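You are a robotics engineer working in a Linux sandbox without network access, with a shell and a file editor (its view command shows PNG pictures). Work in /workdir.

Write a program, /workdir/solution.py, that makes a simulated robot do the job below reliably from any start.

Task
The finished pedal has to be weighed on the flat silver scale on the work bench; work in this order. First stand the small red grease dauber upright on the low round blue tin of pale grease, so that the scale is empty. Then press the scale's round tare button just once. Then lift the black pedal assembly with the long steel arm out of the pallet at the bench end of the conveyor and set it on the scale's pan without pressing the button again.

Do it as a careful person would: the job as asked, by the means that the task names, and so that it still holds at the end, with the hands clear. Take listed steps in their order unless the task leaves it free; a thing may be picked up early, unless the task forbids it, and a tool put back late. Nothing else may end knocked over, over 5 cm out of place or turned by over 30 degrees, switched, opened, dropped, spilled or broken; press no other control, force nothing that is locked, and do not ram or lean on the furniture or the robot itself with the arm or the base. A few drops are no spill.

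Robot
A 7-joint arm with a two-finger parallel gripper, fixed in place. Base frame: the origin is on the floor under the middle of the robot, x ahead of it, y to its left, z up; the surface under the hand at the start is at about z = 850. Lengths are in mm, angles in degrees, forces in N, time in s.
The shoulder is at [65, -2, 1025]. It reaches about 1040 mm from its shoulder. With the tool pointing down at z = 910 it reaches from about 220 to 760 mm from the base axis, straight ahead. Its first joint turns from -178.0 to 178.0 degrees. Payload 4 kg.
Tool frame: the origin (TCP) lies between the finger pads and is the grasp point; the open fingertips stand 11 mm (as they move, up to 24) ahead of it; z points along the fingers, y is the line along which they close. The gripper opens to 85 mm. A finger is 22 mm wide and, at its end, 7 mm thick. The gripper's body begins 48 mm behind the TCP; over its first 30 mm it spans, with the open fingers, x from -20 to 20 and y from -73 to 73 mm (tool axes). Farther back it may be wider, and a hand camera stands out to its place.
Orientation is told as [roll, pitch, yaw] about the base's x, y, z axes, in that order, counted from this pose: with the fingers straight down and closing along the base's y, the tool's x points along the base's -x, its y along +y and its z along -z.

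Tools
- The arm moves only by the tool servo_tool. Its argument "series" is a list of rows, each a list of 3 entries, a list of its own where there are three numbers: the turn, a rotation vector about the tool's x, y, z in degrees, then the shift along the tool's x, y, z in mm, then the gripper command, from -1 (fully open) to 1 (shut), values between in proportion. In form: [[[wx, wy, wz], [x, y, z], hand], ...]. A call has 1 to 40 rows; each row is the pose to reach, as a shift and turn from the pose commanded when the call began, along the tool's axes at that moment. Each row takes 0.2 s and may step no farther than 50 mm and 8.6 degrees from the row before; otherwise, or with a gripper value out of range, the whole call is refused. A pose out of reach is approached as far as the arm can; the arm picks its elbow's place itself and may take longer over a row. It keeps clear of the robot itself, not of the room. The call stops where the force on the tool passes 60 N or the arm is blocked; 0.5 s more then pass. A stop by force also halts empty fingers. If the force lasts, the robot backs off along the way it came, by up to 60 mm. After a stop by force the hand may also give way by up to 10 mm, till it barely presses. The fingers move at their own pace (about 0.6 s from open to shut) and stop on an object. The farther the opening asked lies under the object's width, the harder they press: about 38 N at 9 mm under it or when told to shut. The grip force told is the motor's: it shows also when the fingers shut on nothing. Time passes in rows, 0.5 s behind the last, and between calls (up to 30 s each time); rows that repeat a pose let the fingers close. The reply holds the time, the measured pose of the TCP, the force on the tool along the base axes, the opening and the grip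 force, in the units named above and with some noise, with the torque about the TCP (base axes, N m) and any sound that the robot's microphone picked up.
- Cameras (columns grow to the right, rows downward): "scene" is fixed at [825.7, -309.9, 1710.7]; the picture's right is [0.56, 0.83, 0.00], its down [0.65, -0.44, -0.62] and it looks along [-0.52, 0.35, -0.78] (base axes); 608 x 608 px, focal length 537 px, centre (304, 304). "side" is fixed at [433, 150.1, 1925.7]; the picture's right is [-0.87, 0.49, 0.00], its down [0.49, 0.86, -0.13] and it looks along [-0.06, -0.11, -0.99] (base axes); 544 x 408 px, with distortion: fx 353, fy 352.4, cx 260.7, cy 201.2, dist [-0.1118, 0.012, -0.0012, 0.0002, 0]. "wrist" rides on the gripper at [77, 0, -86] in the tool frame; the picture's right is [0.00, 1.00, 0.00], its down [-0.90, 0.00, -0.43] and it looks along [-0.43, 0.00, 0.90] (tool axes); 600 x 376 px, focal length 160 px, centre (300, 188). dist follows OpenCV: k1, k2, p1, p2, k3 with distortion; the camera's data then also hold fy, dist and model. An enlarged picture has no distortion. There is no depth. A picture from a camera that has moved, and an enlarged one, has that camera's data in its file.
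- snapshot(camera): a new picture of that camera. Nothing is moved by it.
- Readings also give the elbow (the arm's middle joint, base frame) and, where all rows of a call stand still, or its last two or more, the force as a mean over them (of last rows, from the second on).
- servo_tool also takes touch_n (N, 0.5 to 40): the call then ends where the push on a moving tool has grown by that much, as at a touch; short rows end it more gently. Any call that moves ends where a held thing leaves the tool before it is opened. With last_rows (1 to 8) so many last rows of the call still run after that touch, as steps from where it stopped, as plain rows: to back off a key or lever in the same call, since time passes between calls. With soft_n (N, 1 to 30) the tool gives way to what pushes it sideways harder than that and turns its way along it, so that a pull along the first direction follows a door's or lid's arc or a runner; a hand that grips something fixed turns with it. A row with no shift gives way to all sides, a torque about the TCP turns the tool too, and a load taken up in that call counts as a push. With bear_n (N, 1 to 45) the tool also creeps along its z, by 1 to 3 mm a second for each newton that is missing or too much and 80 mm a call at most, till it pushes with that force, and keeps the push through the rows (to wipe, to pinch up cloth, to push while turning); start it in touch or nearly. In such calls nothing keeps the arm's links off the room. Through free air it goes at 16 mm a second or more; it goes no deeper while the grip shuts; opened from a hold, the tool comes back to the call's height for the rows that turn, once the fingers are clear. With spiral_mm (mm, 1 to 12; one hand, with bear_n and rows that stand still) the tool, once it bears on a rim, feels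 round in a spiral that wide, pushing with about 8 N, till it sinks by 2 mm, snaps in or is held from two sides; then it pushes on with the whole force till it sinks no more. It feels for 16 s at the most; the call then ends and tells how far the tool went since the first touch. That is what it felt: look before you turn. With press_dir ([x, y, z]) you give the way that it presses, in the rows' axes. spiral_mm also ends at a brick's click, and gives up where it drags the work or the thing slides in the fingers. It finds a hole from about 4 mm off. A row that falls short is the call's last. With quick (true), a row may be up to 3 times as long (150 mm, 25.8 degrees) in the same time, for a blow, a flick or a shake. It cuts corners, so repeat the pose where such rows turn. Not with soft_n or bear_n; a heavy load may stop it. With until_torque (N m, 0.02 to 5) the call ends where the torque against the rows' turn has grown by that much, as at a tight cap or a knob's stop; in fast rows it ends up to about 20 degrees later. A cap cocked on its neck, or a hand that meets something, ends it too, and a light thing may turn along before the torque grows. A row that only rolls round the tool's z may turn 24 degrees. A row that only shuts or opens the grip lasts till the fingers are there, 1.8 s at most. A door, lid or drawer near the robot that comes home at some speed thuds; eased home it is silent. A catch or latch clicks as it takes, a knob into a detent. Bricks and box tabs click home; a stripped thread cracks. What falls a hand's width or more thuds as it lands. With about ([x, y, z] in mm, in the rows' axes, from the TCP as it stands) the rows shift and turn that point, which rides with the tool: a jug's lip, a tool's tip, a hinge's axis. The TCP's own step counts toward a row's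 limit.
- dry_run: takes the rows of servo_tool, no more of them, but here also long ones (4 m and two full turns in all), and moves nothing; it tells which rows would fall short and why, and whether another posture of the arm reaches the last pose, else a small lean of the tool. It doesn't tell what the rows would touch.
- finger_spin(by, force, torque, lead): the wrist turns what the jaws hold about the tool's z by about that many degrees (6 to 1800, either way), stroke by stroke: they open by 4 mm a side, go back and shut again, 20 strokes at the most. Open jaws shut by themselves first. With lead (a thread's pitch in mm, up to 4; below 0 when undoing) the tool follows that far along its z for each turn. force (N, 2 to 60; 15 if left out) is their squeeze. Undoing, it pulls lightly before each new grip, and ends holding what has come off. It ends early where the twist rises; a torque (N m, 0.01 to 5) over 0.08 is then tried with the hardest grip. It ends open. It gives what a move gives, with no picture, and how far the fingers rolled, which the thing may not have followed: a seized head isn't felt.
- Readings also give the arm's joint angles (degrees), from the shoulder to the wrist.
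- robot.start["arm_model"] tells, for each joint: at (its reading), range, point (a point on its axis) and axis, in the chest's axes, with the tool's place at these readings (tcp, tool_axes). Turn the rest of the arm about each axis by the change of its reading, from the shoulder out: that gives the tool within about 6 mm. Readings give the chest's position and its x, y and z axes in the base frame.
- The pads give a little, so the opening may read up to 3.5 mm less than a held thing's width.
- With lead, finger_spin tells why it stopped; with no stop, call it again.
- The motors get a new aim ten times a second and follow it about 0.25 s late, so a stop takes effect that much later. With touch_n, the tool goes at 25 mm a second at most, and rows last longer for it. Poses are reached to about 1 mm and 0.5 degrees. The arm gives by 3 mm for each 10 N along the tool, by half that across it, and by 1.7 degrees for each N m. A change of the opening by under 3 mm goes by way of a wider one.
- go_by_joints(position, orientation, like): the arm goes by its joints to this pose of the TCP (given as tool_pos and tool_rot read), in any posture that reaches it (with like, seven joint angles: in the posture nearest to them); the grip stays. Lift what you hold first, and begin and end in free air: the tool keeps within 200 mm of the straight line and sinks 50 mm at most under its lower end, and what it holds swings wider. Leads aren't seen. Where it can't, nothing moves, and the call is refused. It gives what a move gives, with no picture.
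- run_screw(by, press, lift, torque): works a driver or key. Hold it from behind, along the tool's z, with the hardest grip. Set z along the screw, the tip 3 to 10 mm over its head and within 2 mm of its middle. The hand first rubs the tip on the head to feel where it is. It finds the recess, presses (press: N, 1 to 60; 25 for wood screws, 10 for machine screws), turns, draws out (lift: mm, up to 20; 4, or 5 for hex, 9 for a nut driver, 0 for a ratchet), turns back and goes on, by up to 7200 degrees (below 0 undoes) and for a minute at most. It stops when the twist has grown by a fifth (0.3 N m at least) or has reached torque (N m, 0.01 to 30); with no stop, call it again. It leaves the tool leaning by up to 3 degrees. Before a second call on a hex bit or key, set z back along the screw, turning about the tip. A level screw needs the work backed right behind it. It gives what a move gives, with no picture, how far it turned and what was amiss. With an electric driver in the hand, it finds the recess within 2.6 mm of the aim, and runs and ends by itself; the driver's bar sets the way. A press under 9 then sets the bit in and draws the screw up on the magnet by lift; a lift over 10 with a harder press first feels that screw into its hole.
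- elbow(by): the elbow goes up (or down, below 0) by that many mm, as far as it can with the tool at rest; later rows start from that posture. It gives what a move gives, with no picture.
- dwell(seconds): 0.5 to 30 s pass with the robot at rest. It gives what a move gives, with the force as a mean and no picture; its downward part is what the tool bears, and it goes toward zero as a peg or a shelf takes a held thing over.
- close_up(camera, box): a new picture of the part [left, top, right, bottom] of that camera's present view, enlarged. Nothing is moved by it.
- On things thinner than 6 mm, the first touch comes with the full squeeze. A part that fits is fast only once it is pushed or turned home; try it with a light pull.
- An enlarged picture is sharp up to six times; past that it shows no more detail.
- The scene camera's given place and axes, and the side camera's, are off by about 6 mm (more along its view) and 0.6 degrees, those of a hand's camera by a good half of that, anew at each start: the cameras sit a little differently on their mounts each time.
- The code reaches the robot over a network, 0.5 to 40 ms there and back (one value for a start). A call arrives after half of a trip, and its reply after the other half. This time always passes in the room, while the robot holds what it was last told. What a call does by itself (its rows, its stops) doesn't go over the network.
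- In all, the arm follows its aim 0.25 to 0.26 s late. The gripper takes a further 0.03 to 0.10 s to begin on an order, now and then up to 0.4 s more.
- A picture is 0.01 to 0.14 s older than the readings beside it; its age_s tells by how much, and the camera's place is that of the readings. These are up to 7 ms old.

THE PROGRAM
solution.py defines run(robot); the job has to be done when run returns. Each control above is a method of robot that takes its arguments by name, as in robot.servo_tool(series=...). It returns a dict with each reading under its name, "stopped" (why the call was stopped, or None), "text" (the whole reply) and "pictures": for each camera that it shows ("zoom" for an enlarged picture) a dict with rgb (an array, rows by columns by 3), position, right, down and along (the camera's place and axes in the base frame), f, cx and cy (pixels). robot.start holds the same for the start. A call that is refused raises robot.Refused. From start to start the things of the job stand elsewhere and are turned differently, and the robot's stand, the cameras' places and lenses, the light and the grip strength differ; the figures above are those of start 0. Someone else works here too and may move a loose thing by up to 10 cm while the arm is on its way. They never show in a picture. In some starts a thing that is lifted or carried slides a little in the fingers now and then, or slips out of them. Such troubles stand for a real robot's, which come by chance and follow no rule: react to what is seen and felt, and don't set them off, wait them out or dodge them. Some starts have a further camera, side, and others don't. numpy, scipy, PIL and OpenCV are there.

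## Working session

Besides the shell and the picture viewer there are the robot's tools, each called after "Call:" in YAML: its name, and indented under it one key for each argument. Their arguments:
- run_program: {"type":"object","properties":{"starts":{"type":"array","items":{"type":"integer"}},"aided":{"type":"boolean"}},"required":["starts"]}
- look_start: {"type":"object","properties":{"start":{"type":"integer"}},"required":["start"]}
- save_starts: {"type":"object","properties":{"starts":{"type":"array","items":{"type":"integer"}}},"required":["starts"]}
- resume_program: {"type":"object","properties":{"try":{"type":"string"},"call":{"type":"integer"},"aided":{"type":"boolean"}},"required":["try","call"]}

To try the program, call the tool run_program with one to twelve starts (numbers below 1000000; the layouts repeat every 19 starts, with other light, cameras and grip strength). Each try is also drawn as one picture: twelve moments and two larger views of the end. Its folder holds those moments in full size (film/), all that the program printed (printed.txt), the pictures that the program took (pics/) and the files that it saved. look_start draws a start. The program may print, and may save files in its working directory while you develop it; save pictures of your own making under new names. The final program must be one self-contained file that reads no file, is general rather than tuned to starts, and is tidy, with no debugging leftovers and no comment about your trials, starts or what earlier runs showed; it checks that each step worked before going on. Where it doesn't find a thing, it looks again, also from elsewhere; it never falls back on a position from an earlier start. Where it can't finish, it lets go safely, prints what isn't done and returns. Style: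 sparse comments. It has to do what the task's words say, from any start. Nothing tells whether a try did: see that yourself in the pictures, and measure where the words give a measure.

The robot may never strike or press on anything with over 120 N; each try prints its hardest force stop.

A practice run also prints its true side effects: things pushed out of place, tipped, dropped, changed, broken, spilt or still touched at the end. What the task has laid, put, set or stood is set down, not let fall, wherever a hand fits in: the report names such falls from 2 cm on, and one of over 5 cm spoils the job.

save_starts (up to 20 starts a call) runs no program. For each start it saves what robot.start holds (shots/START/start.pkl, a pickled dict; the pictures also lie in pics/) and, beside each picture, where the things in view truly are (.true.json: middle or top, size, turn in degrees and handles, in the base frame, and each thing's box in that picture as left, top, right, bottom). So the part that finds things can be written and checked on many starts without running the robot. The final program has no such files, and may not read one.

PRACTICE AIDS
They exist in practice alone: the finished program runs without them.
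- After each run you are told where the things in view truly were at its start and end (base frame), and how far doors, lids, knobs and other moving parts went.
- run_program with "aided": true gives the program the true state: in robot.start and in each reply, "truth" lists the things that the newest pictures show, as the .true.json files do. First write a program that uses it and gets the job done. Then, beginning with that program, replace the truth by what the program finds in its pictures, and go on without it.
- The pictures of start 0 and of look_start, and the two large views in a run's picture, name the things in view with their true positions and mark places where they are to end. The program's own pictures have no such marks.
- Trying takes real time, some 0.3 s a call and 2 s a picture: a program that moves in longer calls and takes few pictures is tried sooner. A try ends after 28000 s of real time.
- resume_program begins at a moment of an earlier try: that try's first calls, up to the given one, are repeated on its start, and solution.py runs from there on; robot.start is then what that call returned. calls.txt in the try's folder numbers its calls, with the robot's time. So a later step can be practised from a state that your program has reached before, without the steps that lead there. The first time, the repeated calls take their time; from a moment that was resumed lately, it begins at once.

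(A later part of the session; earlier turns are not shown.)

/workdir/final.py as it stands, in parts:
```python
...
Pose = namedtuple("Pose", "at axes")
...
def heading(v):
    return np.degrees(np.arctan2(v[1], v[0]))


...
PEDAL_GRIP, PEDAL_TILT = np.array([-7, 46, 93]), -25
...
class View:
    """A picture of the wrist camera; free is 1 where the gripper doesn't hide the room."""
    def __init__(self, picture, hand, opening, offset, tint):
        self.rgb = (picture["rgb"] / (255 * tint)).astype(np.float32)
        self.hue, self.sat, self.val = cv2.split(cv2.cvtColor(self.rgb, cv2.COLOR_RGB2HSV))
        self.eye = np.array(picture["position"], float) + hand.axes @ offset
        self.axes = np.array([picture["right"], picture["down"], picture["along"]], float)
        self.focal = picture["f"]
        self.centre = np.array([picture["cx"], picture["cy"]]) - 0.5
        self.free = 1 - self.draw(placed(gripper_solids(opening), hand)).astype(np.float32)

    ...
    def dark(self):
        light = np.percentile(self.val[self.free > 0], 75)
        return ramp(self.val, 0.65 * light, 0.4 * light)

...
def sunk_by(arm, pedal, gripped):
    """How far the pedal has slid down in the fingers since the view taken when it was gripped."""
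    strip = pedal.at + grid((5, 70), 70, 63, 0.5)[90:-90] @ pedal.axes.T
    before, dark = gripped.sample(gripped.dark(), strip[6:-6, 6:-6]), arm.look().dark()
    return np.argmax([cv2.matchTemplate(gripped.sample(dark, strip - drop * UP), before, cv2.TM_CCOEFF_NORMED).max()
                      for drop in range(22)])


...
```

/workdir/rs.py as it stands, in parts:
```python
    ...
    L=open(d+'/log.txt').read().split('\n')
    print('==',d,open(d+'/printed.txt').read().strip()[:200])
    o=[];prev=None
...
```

Call:
run_program:
  starts: [59,1060,2061,3062,4063,5064,6065,7066,8067,9068,10069,11070]

```text
start 59: the program ran to its end; ended at 97 s after 78 calls; force stops 0; side effects: none; picture: runs/054_start59/film.png
truly, at the start (base frame, mm): grease dauber middle [430.0, 470.0, 903.0], turned 155.0 degrees; grease tin middle [175.0, 419.0, 862.0], turned 109.0 degrees; parts scale tare button middle [345.0, 638.0, 869.0], slid to -0.0 (shut 0.0, open 2.0); pedal assembly middle [525.0, -98.0, 955.0], turned 180.0 degrees; parts scale pan top [400.0, 534.0, 868.0], turned -180.0 degrees; parts bin middle [30.0, 540.0, 885.0], turned -180.0 degrees; cap screw middle [65.0, 541.0, 859.0], turned -12.0 degrees; cap screw middle [19.0, 521.0, 859.0], turned 98.0 degrees; cap screw middle [31.0, 564.0, 859.0], turned 112.0 degrees; cap screw middle [42.0, 579.0, 859.0], turned -70.0 degrees; cap screw middle [47.0, 603.0, 859.0], turned -82.0 degrees; line direction switch middle [-125.0, 550.0, 947.0], turned to -40.0 degrees (shut -40.0, open 40.0); cap screw middle [-4.0, 583.0, 859.0], turned 4.0 degrees; parts scale middle [400.0, 552.0, 859.0], turned -180.0 degrees; far belt button middle [-125.0, 635.0, 943.0], slid to -0.0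 (shut 0.0, open 4.0); pivot bush middle [66.0, 728.0, 864.0], turned 139.0 degrees
truly, at the end (base frame, mm): grease dauber middle [174.0, 417.0, 909.0], turned 178.0 degrees; grease tin middle [175.0, 419.0, 862.0], turned 109.0 degrees; parts scale tare button middle [345.0, 638.0, 869.0], slid to -0.0 (shut 0.0, open 2.0); pedal assembly middle [402.0, 513.0, 926.0], turned -179.0 degrees; parts scale pan top [400.0, 534.0, 868.0], turned 180.0 degrees; pedal arm middle [347.0, 644.0, 963.0], turned to -0.0 degrees (shut 0.0, open 13.0); parts scale middle [400.0, 552.0, 859.0], turned 180.0 degrees; cap screw middle [65.0, 541.0, 859.0], turned -12.0 degrees; cap screw middle [47.0, 603.0, 859.0], turned -82.0 degrees; cap screw middle [42.0, 579.0, 859.0], turned -70.0 degrees; parts bin middle [30.0, 540.0, 885.0], turned -180.0 degrees; cap screw middle [31.0, 564.0, 859.0], turned 112.0 degrees
truly, parts that move: parts scale tare button slides from 0 (shut) to 2 (open) mm: -0 at the start, -0 to 1.4 on the way, -0 at the end; line direction switch turns from -40 (shut) to 40 (open) degrees: -40 at the start, -40 to -40 on the way, -40 at the end; far belt button slides from 0 (shut) to 4 (open) mm: -0 at the start, -0 to -0 on the way, -0 at the end; pedal arm turns from 0 (shut) to 13 (open) degrees: -0 at the start, -0 to -0 on the way, -0 at the end

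start 1060: the program ran to its end; ended at 97 s after 74 calls; force stops 0; side effects: none; picture: runs/054_start1060/film.png
truly, at the start (base frame, mm): grease dauber middle [496.0, 574.0, 903.0], turned 34.0 degrees; grease tin middle [292.0, 715.0, 862.0], turned 17.0 degrees; parts scale tare button middle [445.0, 619.0, 869.0], slid to -0.0 (shut 0.0, open 2.0); pedal assembly middle [625.0, -148.0, 955.0], turned 180.0 degrees; parts scale pan top [500.0, 515.0, 868.0], turned 180.0 degrees; pedal arm middle [572.0, -16.0, 992.0], turned to -0.0 degrees (shut 0.0, open 13.0); black block middle [557.0, 47.0, 918.0], turned 180.0 degrees
truly, at the end (base frame, mm): grease dauber middle [290.0, 720.0, 909.0], turned 54.0 degrees; grease tin middle [292.0, 715.0, 862.0], turned 17.0 degrees; parts scale tare button middle [445.0, 619.0, 869.0], slid to -0.0 (shut 0.0, open 2.0); pedal assembly middle [500.0, 492.0, 926.0], turned -179.0 degrees; parts scale pan top [500.0, 515.0, 868.0], turned 180.0 degrees; pedal arm middle [446.0, 624.0, 963.0], turned to -0.0 degrees (shut 0.0, open 13.0); parts scale middle [500.0, 533.0, 859.0], turned 180.0 degrees; cap screw middle [165.0, 491.0, 859.0], turned -12.0 degrees; cap screw middle [147.0, 553.0, 859.0], turned -82.0 degrees; cap screw middle [142.0, 529.0, 859.0], turned -70.0 degrees; pivot bush middle [166.0, 678.0, 864.0], turned 139.0 degrees; parts bin middle [130.0, 490.0, 885.0], turned -180.0 degrees; cap screw middle [131.0, 514.0, 859.0], turned 112.0 degrees
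truly, parts that move: parts scale tare button slides from 0 (shut) to 2 (open) mm: -0 at the start, -0 to 1.4 on the way, -0 at the end; pedal arm turns from 0 (shut) to 13 (open) degrees: -0 at the start, -0 to -0 on the way, -0 at the end; line direction switch turns from -40 (shut) to 40 (open) degrees: -40 at the start, -40 to -40 on the way, -40 at the end

start 2061: the program ran to its end; ended at 103 s after 86 calls; force stops 0; side effects: none; picture: runs/054_start2061/film.png
truly, at the start (base frame, mm): grease dauber middle [443.0, 435.0, 903.0], turned 17.0 degrees; grease tin middle [235.0, 675.0, 862.0], turned -144.0 degrees; parts scale tare button middle [395.0, 577.0, 869.0], slid to -0.0 (shut 0.0, open 2.0); pedal assembly middle [575.0, -148.0, 955.0], turned 180.0 degrees; parts scale pan top [450.0, 473.0, 868.0], turned 180.0 degrees; pedal arm middle [522.0, -16.0, 992.0], turned to -0.0 degrees (shut 0.0, open 13.0); black block middle [507.0, 47.0, 918.0], turned 180.0 degrees; fixture pallet middle [585.0, -50.0, 921.0], turned 180.0 degrees
truly, at the end (base frame, mm): grease dauber middle [233.0, 676.0, 909.0], turned 58.0 degrees; grease tin middle [235.0, 675.0, 862.0], turned -144.0 degrees; parts scale tare button middle [395.0, 577.0, 869.0], slid to -0.0 (shut 0.0, open 2.0); pedal assembly middle [449.0, 450.0, 926.0], turned -179.0 degrees; parts scale pan top [450.0, 473.0, 868.0], turned 180.0 degrees; pedal arm middle [394.0, 581.0, 963.0], turned to -0.0 degrees (shut 0.0, open 13.0); parts scale middle [450.0, 491.0, 859.0], turned 180.0 degrees; cap screw middle [98.0, 553.0, 859.0], turned -82.0 degrees; cap screw middle [93.0, 529.0, 859.0], turned -70.0 degrees; parts bin middle [80.0, 490.0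, 885.0], turned 180.0 degrees; cap screw middle [82.0, 514.0, 859.0], turned 112.0 degrees; pivot bush middle [116.0, 678.0, 864.0], turned 139.0 degrees
truly, parts that move: parts scale tare button slides from 0 (shut) to 2 (open) mm: -0 at the start, -0 to 1.3 on the way, -0 at the end; pedal arm turns from 0 (shut) to 13 (open) degrees: -0 at the start, -0 to -0 on the way, -0 at the end

start 3062: the program ran to its end; ended at 100 s after 89 calls; force stops 0; side effects: none; picture: runs/054_start3062/film.png
truly, at the start (base frame, mm): grease dauber middle [411.0, 421.0, 903.0], turned -84.0 degrees; grease tin middle [291.0, 532.0, 862.0], turned 126.0 degrees; parts scale tare button middle [395.0, 482.0, 869.0], slid to -0.0 (shut 0.0, open 2.0); pedal assembly middle [575.0, -148.0, 955.0], turned 180.0 degrees; parts scale pan top [450.0, 378.0, 868.0], turned 180.0 degrees; parts bin middle [80.0, 490.0, 885.0], turned 180.0 degrees; line direction switch middle [-75.0, 500.0, 947.0], turned to -40.0 degrees (shut -40.0, open 40.0); cap screw middle [69.0, 471.0, 859.0], turned 98.0 degrees; cap screw middle [115.0, 491.0, 859.0], turned -12.0 degrees; cap screw middle [82.0, 514.0, 859.0], turned 112.0 degrees; cap screw middle [93.0, 529.0, 859.0], turned -70.0 degrees; cap screw middle [46.0, 533.0, 859.0], turned 4.0 degrees; cap screw middle [98.0, 553.0, 859.0], turned -82.0 degrees; far belt button middle [-75.0, 585.0, 943.0], slid to -0.0 (shut 0.0, open 4.0); line start button middle [-75.0, 675.0, 943.0], slid to -0.0 (shut 0.0, open 4.0); pivot bush middle [116.0, 678.0, 864.0], turned 139.0 degrees
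truly, at the end (base frame, mm): grease dauber middle [290.0, 533.0, 909.0], turned -60.0 degrees; grease tin middle [291.0, 532.0, 862.0], turned 126.0 degrees; parts scale tare button middle [395.0, 482.0, 869.0], slid to -0.0 (shut 0.0, open 2.0); pedal assembly middle [450.0, 359.0, 926.0], turned -179.0 degrees; parts scale pan top [450.0, 378.0, 868.0], turned 180.0 degrees; pedal arm middle [394.0, 490.0, 963.0], turned to -0.0 degrees (shut 0.0, open 13.0); parts scale middle [450.0, 396.0, 859.0], turned 180.0 degrees; black block middle [507.0, 47.0, 918.0], turned 180.0 degrees; parts bin middle [80.0, 490.0, 885.0], turned 180.0 degrees; cap screw middle [93.0, 529.0, 859.0], turned -70.0 degrees; cap screw middle [98.0, 553.0, 859.0], turned -82.0 degrees
truly, parts that move: parts scale tare button slides from 0 (shut) to 2 (open) mm: -0 at the start, -0 to 1.6 on the way, -0 at the end; line direction switch turns from -40 (shut) to 40 (open) degrees: -40 at the start, -40 to -40 on the way, -40 at the end; far belt button slides from 0 (shut) to 4 (open) mm: -0 at the start, -0 to -0 on the way, -0 at the end; line start button slides from 0 (shut) to 4 (open) mm: -0 at the start, -0 to -0 on the way, -0 at the end; pedal arm turns from 0 (shut) to 13 (open) degrees: -0 at the start, -0 to -0 on the way, -0 at the end

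start 4063: the program ran to its end; ended at 96 s after 79 calls; force stops 0; side effects: none; picture: runs/054_start4063/film.png
truly, at the start (base frame, mm): grease dauber middle [467.0, 493.0, 903.0], turned -152.0 degrees; grease tin middle [288.0, 451.0, 862.0], turned -148.0 degrees; parts scale tare button middle [395.0, 619.0, 869.0], slid to -0.0 (shut 0.0, open 2.0); pedal assembly middle [575.0, -148.0, 955.0], turned 180.0 degrees; parts scale pan top [450.0, 515.0, 868.0], turned -180.0 degrees; pedal arm middle [522.0, -16.0, 992.0], turned to -0.0 degrees (shut 0.0, open 13.0); black block middle [507.0, 47.0, 918.0], turned 180.0 degrees; fixture pallet middle [585.0, -50.0, 921.0], turned -180.0 degrees
truly, at the end (base frame, mm): grease dauber middle [289.0, 451.0, 909.0], turned -139.0 degrees; grease tin middle [288.0, 451.0, 862.0], turned -148.0 degrees; parts scale tare button middle [395.0, 619.0, 869.0], slid to -0.0 (shut 0.0, open 2.0); pedal assembly middle [450.0, 497.0, 926.0], turned -179.0 degrees; parts scale pan top [450.0, 515.0, 868.0], turned 180.0 degrees; pedal arm middle [394.0, 628.0, 963.0], turned to -0.0 degrees (shut 0.0, open 13.0); parts scale middle [450.0, 533.0, 859.0], turned 180.0 degrees; cap screw middle [115.0, 491.0, 859.0], turned -12.0 degrees; cap screw middle [97.0, 553.0, 859.0], turned -82.0 degrees; cap screw middle [92.0, 529.0, 859.0], turned -70.0 degrees; pivot bush middle [116.0, 678.0, 864.0], turned 139.0 degrees; parts bin middle [80.0, 490.0, 885.0], turned -180.0 degrees; cap screw middle [81.0, 514.0, 859.0], turned 112.0 degrees
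truly, parts that move: parts scale tare button slides from 0 (shut) to 2 (open) mm: -0 at the start, -0 to 1.4 on the way, -0 at the end; pedal arm turns from 0 (shut) to 13 (open) degrees: -0 at the start, -0 to -0 on the way, -0 at the end

start 5064: the program ran to its end; ended at 97 s after 75 calls; force stops 0; side effects: none; picture: runs/054_start5064/film.png
truly, at the start (base frame, mm): grease dauber middle [573.0, 475.0, 903.0], turned -116.0 degrees; grease tin middle [223.0, 485.0, 862.0], turned 101.0 degrees; parts scale tare button middle [563.0, 516.0, 869.0], slid to -0.0 (shut 0.0, open 2.0); pedal assembly middle [575.0, -148.0, 955.0], turned 180.0 degrees; parts scale pan top [618.0, 412.0, 868.0], turned 180.0 degrees; black block middle [507.0, 47.0, 918.0], turned 180.0 degrees; pedal arm middle [522.0, -16.0, 992.0], turned to -0.0 degrees (shut 0.0, open 13.0); parts scale middle [618.0, 430.0, 859.0], turned 180.0 degrees; fixture pallet middle [585.0, -50.0, 921.0], turned -180.0 degrees
truly, at the end (base frame, mm): grease dauber middle [223.0, 484.0, 909.0], turned -87.0 degrees; grease tin middle [223.0, 485.0, 862.0], turned 101.0 degrees; parts scale tare button middle [563.0, 516.0, 869.0], slid to -0.0 (shut 0.0, open 2.0); pedal assembly middle [597.0, 388.0, 926.0], turned -180.0 degrees; parts scale pan top [618.0, 412.0, 868.0], turned 180.0 degrees; pedal arm middle [544.0, 520.0, 963.0], turned to -0.0 degrees (shut 0.0, open 13.0); parts scale middle [618.0, 430.0, 859.0], turned 180.0 degrees; black block middle [507.0, 47.0, 918.0], turned -180.0 degrees
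truly, parts that move: parts scale tare button slides from 0 (shut) to 2 (open) mm: -0 at the start, -0 to 1.4 on the way, -0 at the end; pedal arm turns from 0 (shut) to 13 (open) degrees: -0 at the start, -0 to -0 on the way, -0 at the end; line direction switch turns from -40 (shut) to 40 (open) degrees: -40 at the start, -40 to -40 on the way, -40 at the end

start 6065: the program ran to its end; ended at 94 s after 78 calls; force stops 0; side effects: none; picture: runs/054_start6065/film.png
truly, at the start (base frame, mm): grease dauber middle [401.0, 510.0, 903.0], turned -19.0 degrees; grease tin middle [199.0, 532.0, 862.0], turned 86.0 degrees; parts scale tare button middle [313.0, 566.0, 869.0], slid to -0.0 (shut 0.0, open 2.0); pedal assembly middle [525.0, -98.0, 955.0], turned 180.0 degrees; parts scale pan top [368.0, 462.0, 868.0], turned 180.0 degrees; pedal arm middle [472.0, 34.0, 992.0], turned to -0.0 degrees (shut 0.0, open 13.0); black block middle [457.0, 97.0, 918.0], turned 180.0 degrees; parts scale middle [368.0, 480.0, 859.0], turned 180.0 degrees
truly, at the end (base frame, mm): grease dauber middle [200.0, 532.0, 909.0], turned 1.0 degrees; grease tin middle [199.0, 532.0, 862.0], turned 86.0 degrees; parts scale tare button middle [313.0, 566.0, 869.0], slid to -0.0 (shut 0.0, open 2.0); pedal assembly middle [371.0, 442.0, 926.0], turned -179.0 degrees; parts scale pan top [368.0, 462.0, 868.0], turned 180.0 degrees; pedal arm middle [317.0, 574.0, 963.0], turned to -0.0 degrees (shut 0.0, open 13.0); parts scale middle [368.0, 480.0, 859.0], turned 180.0 degrees; cap screw middle [65.0, 541.0, 859.0], turned -12.0 degrees; parts bin middle [30.0, 540.0, 885.0], turned 180.0 degrees; cap screw middle [43.0, 579.0, 859.0],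 turned -70.0 degrees; cap screw middle [48.0, 603.0, 859.0], turned -82.0 degrees; cap screw middle [32.0, 564.0, 859.0], turned 112.0 degrees; cap screw middle [19.0, 521.0, 859.0], turned 98.0 degrees; black block middle [457.0, 97.0, 918.0], turned 180.0 degrees
truly, parts that move: parts scale tare button slides from 0 (shut) to 2 (open) mm: -0 at the start, -0 to 1.4 on the way, -0 at the end; pedal arm turns from 0 (shut) to 13 (open) degrees: -0 at the start, -0 to -0 on the way, -0 at the end

start 7066: the program ran to its end; ended at 118 s after 82 calls; force stops 0; side effects: none; picture: runs/054_start7066/film.png
truly, at the start (base frame, mm): grease dauber middle [650.0, 289.0, 903.0], turned 27.0 degrees; grease tin middle [232.0, 290.0, 862.0], turned -8.0 degrees; parts scale tare button middle [552.0, 466.0, 869.0], slid to -0.0 (shut 0.0, open 2.0); pedal assembly middle [575.0, -198.0, 955.0], turned 180.0 degrees; parts scale pan top [607.0, 362.0, 868.0], turned 180.0 degrees; pedal arm middle [522.0, -66.0, 992.0], turned to -0.0 degrees (shut 0.0, open 13.0); black block middle [507.0, -3.0, 918.0], turned 180.0 degrees; fixture pallet middle [585.0, -100.0, 921.0], turned 180.0 degrees
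truly, at the end (base frame, mm): grease dauber middle [229.0, 289.0, 909.0], turned 60.0 degrees; grease tin middle [232.0, 290.0, 862.0], turned -8.0 degrees; parts scale tare button middle [552.0, 466.0, 869.0], slid to -0.0 (shut 0.0, open 2.0); pedal assembly middle [606.0, 339.0, 926.0], turned 180.0 degrees; parts scale pan top [607.0, 362.0, 868.0], turned 180.0 degrees; pedal arm middle [554.0, 472.0, 963.0], turned to -0.0 degrees (shut 0.0, open 13.0); parts scale middle [607.0, 380.0, 859.0], turned 180.0 degrees; black block middle [507.0, -3.0, 918.0], turned 180.0 degrees
truly, parts that move: parts scale tare button slides from 0 (shut) to 2 (open) mm: -0 at the start, -0 to 1.4 on the way, -0 at the end; pedal arm turns from 0 (shut) to 13 (open) degrees: -0 at the start, -0 to -0 on the way, -0 at the end; line direction switch turns from -40 (shut) to 40 (open) degrees: -40 at the start, -40 to -40 on the way, -40 at the end; far belt button slides from 0 (shut) to 4 (open) mm: -0 at the start, -0 to -0 on the way, -0 at the end

start 8067: the program ran to its end; ended at 110 s after 92 calls; force stops 0; side effects: none; picture: runs/054_start8067/film.png
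truly, at the start (base frame, mm): grease dauber middle [540.0, 428.0, 903.0], turned -152.0 degrees; grease tin middle [290.0, 371.0, 862.0], turned -169.0 degrees; parts scale tare button middle [499.0, 566.0, 869.0], slid to -0.0 (shut 0.0, open 2.0); pedal assembly middle [575.0, -98.0, 955.0], turned 180.0 degrees; parts scale pan top [554.0, 462.0, 868.0], turned 180.0 degrees; pedal arm middle [522.0, 34.0, 992.0], turned to -0.0 degrees (shut 0.0, open 13.0); black block middle [507.0, 97.0, 918.0], turned 180.0 degrees; fixture pallet middle [585.0, 0.0, 921.0], turned 180.0 degrees
truly, at the end (base frame, mm): grease dauber middle [290.0, 370.0, 909.0], turned -149.0 degrees; grease tin middle [290.0, 371.0, 862.0], turned -169.0 degrees; parts scale tare button middle [499.0, 566.0, 869.0], slid to -0.0 (shut 0.0, open 2.0); pedal assembly middle [553.0, 441.0, 926.0], turned -180.0 degrees; parts scale pan top [554.0, 462.0, 868.0], turned 180.0 degrees; pedal arm middle [499.0, 573.0, 963.0], turned to -0.0 degrees (shut 0.0, open 13.0); parts scale middle [554.0, 480.0, 859.0], turned 180.0 degrees; black block middle [507.0, 97.0, 918.0], turned 180.0 degrees
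truly, parts that move: parts scale tare button slides from 0 (shut) to 2 (open) mm: -0 at the start, -0 to 1.4 on the way, -0 at the end; pedal arm turns from 0 (shut) to 13 (open) degrees: -0 at the start, -0 to -0 on the way, -0 at the end; line direction switch turns from -40 (shut) to 40 (open) degrees: -40 at the start, -40 to -40 on the way, -40 at the end

start 9068: the program ran to its end; ended at 111 s after 79 calls; force stops 0; side effects: none; picture: runs/054_start9068/film.png
truly, at the start (base frame, mm): grease dauber middle [449.0, 460.0, 903.0], turned 21.0 degrees; grease tin middle [321.0, 285.0, 862.0], turned 141.0 degrees; parts scale tare button middle [445.0, 593.0, 869.0], slid to -0.0 (shut 0.0, open 2.0); pedal assembly middle [625.0, -198.0, 955.0], turned 180.0 degrees; parts scale pan top [500.0, 489.0, 868.0], turned 180.0 degrees; pedal arm middle [572.0, -66.0, 992.0], turned to -0.0 degrees (shut 0.0, open 13.0); black block middle [557.0, -3.0, 918.0], turned 180.0 degrees; fixture pallet middle [635.0, -100.0, 921.0], turned 180.0 degrees
truly, at the end (base frame, mm): grease dauber middle [319.0, 285.0, 909.0], turned 19.0 degrees; grease tin middle [321.0, 285.0, 862.0], turned 141.0 degrees; parts scale tare button middle [445.0, 593.0, 869.0], slid to -0.0 (shut 0.0, open 2.0); pedal assembly middle [502.0, 469.0, 926.0], turned -179.0 degrees; parts scale pan top [500.0, 489.0, 868.0], turned 180.0 degrees; pedal arm middle [446.0, 600.0, 963.0], turned to -0.0 degrees (shut 0.0, open 13.0); parts scale middle [500.0, 507.0, 859.0], turned 180.0 degrees; parts bin middle [130.0, 440.0, 885.0], turned 180.0 degrees; cap screw middle [132.0, 464.0, 859.0], turned 112.0 degrees
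truly, parts that move: parts scale tare button slides from 0 (shut) to 2 (open) mm: -0 at the start, -0 to 2 on the way, -0 at the end; pedal arm turns from 0 (shut) to 13 (open) degrees: -0 at the start, -0 to -0 on the way, -0 at the end; line direction switch turns from -40 (shut) to 40 (open) degrees: -40 at the start, -40 to -40 on the way, -40 at the end; far belt button slides from 0 (shut) to 4 (open) mm: -0 at the start, -0 to -0 on the way, -0 at the end

start 10069: the program ran to its end; ended at 96 s after 75 calls; force stops 0; side effects: none; picture: runs/054_start10069/film.png
truly, at the start (base frame, mm): grease dauber middle [506.0, 478.0, 903.0], turned 94.0 degrees; grease tin middle [247.0, 515.0, 862.0], turned -101.0 degrees; parts scale tare button middle [451.0, 516.0, 869.0], slid to -0.0 (shut 0.0, open 2.0); pedal assembly middle [575.0, -148.0, 955.0], turned 180.0 degrees; parts scale pan top [506.0, 412.0, 868.0], turned 180.0 degrees; pedal arm middle [522.0, -16.0, 992.0], turned to -0.0 degrees (shut 0.0, open 13.0); black block middle [507.0, 47.0, 918.0], turned 180.0 degrees; fixture pallet middle [585.0, -50.0, 921.0], turned 180.0 degrees; parts scale middle [506.0, 430.0, 859.0], turned 180.0 degrees
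truly, at the end (base frame, mm): grease dauber middle [246.0, 515.0, 909.0], turned 117.0 degrees; grease tin middle [247.0, 515.0, 862.0], turned -101.0 degrees; parts scale tare button middle [451.0, 516.0, 869.0], slid to -0.0 (shut 0.0, open 2.0); pedal assembly middle [504.0, 390.0, 926.0], turned 180.0 degrees; parts scale pan top [506.0, 412.0, 868.0], turned 180.0 degrees; pedal arm middle [452.0, 523.0, 963.0], turned to -0.0 degrees (shut 0.0, open 13.0); parts scale middle [506.0, 430.0, 859.0], turned 180.0 degrees; black block middle [507.0, 47.0, 918.0], turned 180.0 degrees
truly, parts that move: parts scale tare button slides from 0 (shut) to 2 (open) mm: -0 at the start, -0 to 1.4 on the way, -0 at the end; pedal arm turns from 0 (shut) to 13 (open) degrees: -0 at the start, -0 to -0 on the way, -0 at the end

start 11070: the program ran to its end; ended at 105 s after 85 calls; force stops 0; side effects: none; picture: runs/054_start11070/film.png
truly, at the start (base frame, mm): grease dauber middle [627.0, 471.0, 903.0], turned 44.0 degrees; grease tin middle [187.0, 327.0, 862.0], turned -16.0 degrees; parts scale tare button middle [552.0, 516.0, 869.0], slid to -0.0 (shut 0.0, open 2.0); pedal assembly middle [625.0, -148.0, 955.0], turned 180.0 degrees; parts scale pan top [607.0, 412.0, 868.0], turned 180.0 degrees; pedal arm middle [572.0, -16.0, 992.0], turned to -0.0 degrees (shut 0.0, open 13.0); black block middle [557.0, 47.0, 918.0], turned 180.0 degrees
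truly, at the end (base frame, mm): grease dauber middle [184.0, 325.0, 909.0], turned 77.0 degrees; grease tin middle [187.0, 327.0, 862.0], turned -16.0 degrees; parts scale tare button middle [552.0, 516.0, 869.0], slid to -0.0 (shut 0.0, open 2.0); pedal assembly middle [596.0, 387.0, 926.0], turned -178.0 degrees; parts scale pan top [607.0, 412.0, 868.0], turned 180.0 degrees; pedal arm middle [538.0, 517.0, 963.0], turned to -0.0 degrees (shut 0.0, open 13.0); parts scale middle [607.0, 430.0, 859.0], turned 180.0 degrees; black block middle [557.0, 47.0, 918.0], turned 180.0 degrees
truly, parts that move: parts scale tare button slides from 0 (shut) to 2 (open) mm: -0 at the start, -0 to 1.4 on the way, -0 at the end; pedal arm turns from 0 (shut) to 13 (open) degrees: -0 at the start, -0 to -0 on the way, -0 at the end; line direction switch turns from -40 (shut) to 40 (open) degrees: -40 at the start, -40 to -40 on the way, -40 at the end; far belt button slides from 0 (shut) to 4 (open) mm: -0 at the start, -0 to -0 on the way, -0 at the end; ram switch turns from -40 (shut) to 40 (open) degrees: -40 at the start, -40 to -40 on the way, -40 at the end
```

```bash
cd /workdir && cat > audit.py <<'E'
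import glob,json,cv2,numpy as np,sys
from final import *
CAM=np.array([[0,1,0],[-0.9,0,-0.43],[-0.43,0,0.9]]); CAM=CAM/np.linalg.norm(CAM,axis=1)[:,None]
def load(f):
    j=json.load(open(f[:-3]+'json')); j['rgb']=cv2.imread(f)[...,::-1]
    C=np.array([j['right'],j['down'],j['along']]); R=C.T@CAM
    at=np.array(j['position'])-R@[77,0,-86]
    return j,Pose(at,R)
tiles=[]
for d in sorted(sum([glob.glob(f'runs/{r}_*') for r in sys.argv[1:]],[])):
    fs=sorted(glob.glob(d+'/pics/*_wrist.png'))[1:]
    P=[load(f) for f in fs]; out=[]; grips=0; g=None; low=0
    for f,(j,h) in zip(fs,P):
        pedal_side=abs(heading(h.axes[:,1]))<10 and abs(h.axes[2,2]+0.906)<0.03
        if not pedal_side:
            low+= h.at[2]<935 and h.at[1]>200
            continue
        v=View(j,h,12,np.zeros(3),np.ones(3))
        if h.at[1]<100 and h.at[2]<1003:
            grips+=1; g=v; ped=Pose(h.at-PEDAL_GRIP,np.eye(3)); out.append('|'); continue
        shut=v.val[215:250,270:285].mean()<0.3 and v.val[215:250,315:330].mean()<0.3 and v.dark()[180:215,200:235].mean()<0.5
        if g is not None and (h.at[1]<100 or h.at[2]<1090):
            class A: look=lambda s:v
            out.append('%d@%d%s'%(sunk_by(A(),ped,g),h.at[2],'b' if h.at[1]>200 else ''))
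    calls=[l.split() for l in open(d+'/calls.txt')]
    print(d[5:],'dauber grips',low,'pedal grips',grips,' '.join(out),repr(open(d+'/printed.txt').read().strip()))
E
python audit.py 049 050 054
```

```text
049_start41 dauber grips 1 pedal grips 1 | 0@1007 0@1064 0@1139 5@1066b ''
049_start42 dauber grips 1 pedal grips 1 | 0@1013 0@1061 0@1140 0@1068b 0@1068b ''
049_start43 dauber grips 1 pedal grips 1 | 0@1009 0@1059 0@1138 0@1065b 0@1065b ''
049_start44 dauber grips 1 pedal grips 1 | 1@1012 1@1061 1@1141 1@1065b ''
049_start45 dauber grips 1 pedal grips 1 | 0@1013 0@1058 0@1139 0@1065b 0@1065b ''
049_start46 dauber grips 1 pedal grips 1 | 2@1013 2@1058 1@1140 5@1064b ''
050_start47 dauber grips 1 pedal grips 1 | 0@1009 0@1060 1@1141 5@1067b ''
050_start48 dauber grips 1 pedal grips 1 | 1@1007 1@1065 1@1140 1@1069b 1@1069b ''
050_start49 dauber grips 1 pedal grips 1 | 0@1007 0@1060 0@1137 0@1064b ''
050_start50 dauber grips 1 pedal grips 3 | 0@1013 21@1124 21@1116 | 1@1014 1@1063 9@1142 15@1109 21@1116 | 0@1012 0@1060 0@1140 7@1065b 7@1065b ''
050_start51 dauber grips 1 pedal grips 1 | 0@1008 0@1059 0@1140 0@1064b ''
050_start52 dauber grips 1 pedal grips 1 | 0@1013 0@1059 0@1140 0@1066b ''
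050_start53 dauber grips 1 pedal grips 1 | 0@1008 1@1059 1@1139 0@1067b ''
050_start54 dauber grips 1 pedal grips 1 | 1@1013 1@1056 1@1141 1@1065b ''
050_start55 dauber grips 1 pedal grips 1 | 0@1012 0@1060 1@1140 0@1066b 0@1066b ''
050_start56 dauber grips 1 pedal grips 2 | 0@1008 21@1125 21@1117 | 2@1025 2@1069 2@1149 11@1073b ''
050_start57 dauber grips 1 pedal grips 1 | 0@1007 0@1059 1@1140 0@1066b ''
050_start58 dauber grips 1 pedal grips 1 | 1@1013 1@1058 1@1141 7@1066b ''
054_start10069 dauber grips 1 pedal grips 1 | 0@1014 0@1061 0@1141 0@1068b ''
054_start1060 dauber grips 1 pedal grips 1 | 1@1009 1@1060 1@1138 16@1067b ''
054_start11070 dauber grips 1 pedal grips 1 | 0@1008 0@1066 0@1141 0@1067b ''
054_start2061 dauber grips 1 pedal grips 1 | 0@1008 0@1060 0@1140 6@1066b 6@1066b ''
054_start3062 dauber grips 1 pedal grips 1 | 0@1013 0@1060 0@1141 0@1064b 0@1064b ''
054_start4063 dauber grips 1 pedal grips 1 | 0@1010 0@1058 0@1141 1@1063b 1@1063b ''
054_start5064 dauber grips 1 pedal grips 1 | 0@1008 0@1064 0@1139 0@1068b ''
054_start59 dauber grips 1 pedal grips 1 | 1@1008 1@1059 1@1139 0@1065b 0@1065b ''
054_start6065 dauber grips 1 pedal grips 1 | 0@1009 1@1062 1@1141 1@1067b 0@1067b ''
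054_start7066 dauber grips 1 pedal grips 1 | 0@1013 0@1059 1@1140 1@1065b ''
054_start8067 dauber grips 1 pedal grips 1 | 0@1008 0@1060 0@1140 7@1065b ''
054_start9068 dauber grips 1 pedal grips 1 | 0@1012 1@1060 0@1140 0@1065b 0@1065b ''
```

```bash
cd /workdir && python - <<'E'
import glob,json,cv2,numpy as np
rows=[]
for d in sorted(glob.glob('runs/054_*')):
    zs=sorted(glob.glob(d+'/pics/*_zoom.png'))
    info=[(f,json.load(open(f[:-3]+'json'))['position']) for f in zs]
    pre=[f for f,p in info if 1165<p[2]<1190 and int(f.split('/')[-1][:3])>60]
    post=[f for f,p in info if p[2]>1200 and int(f.split('/')[-1][:3])>60]
    t=np.hstack([cv2.resize(cv2.rotate(cv2.imread(f),cv2.ROTATE_180),(260,163),interpolation=cv2.INTER_AREA) for f in (pre[0],post[0])])
    cv2.putText(t,d[14:],(4,16),0,0.55,(0,255,255),2); rows.append(t)
cv2.imwrite('v/disp.png',np.vstack([np.hstack(rows[i:i+3]) for i in range(0,12,3)]))
E
```

```text
(no output)
```

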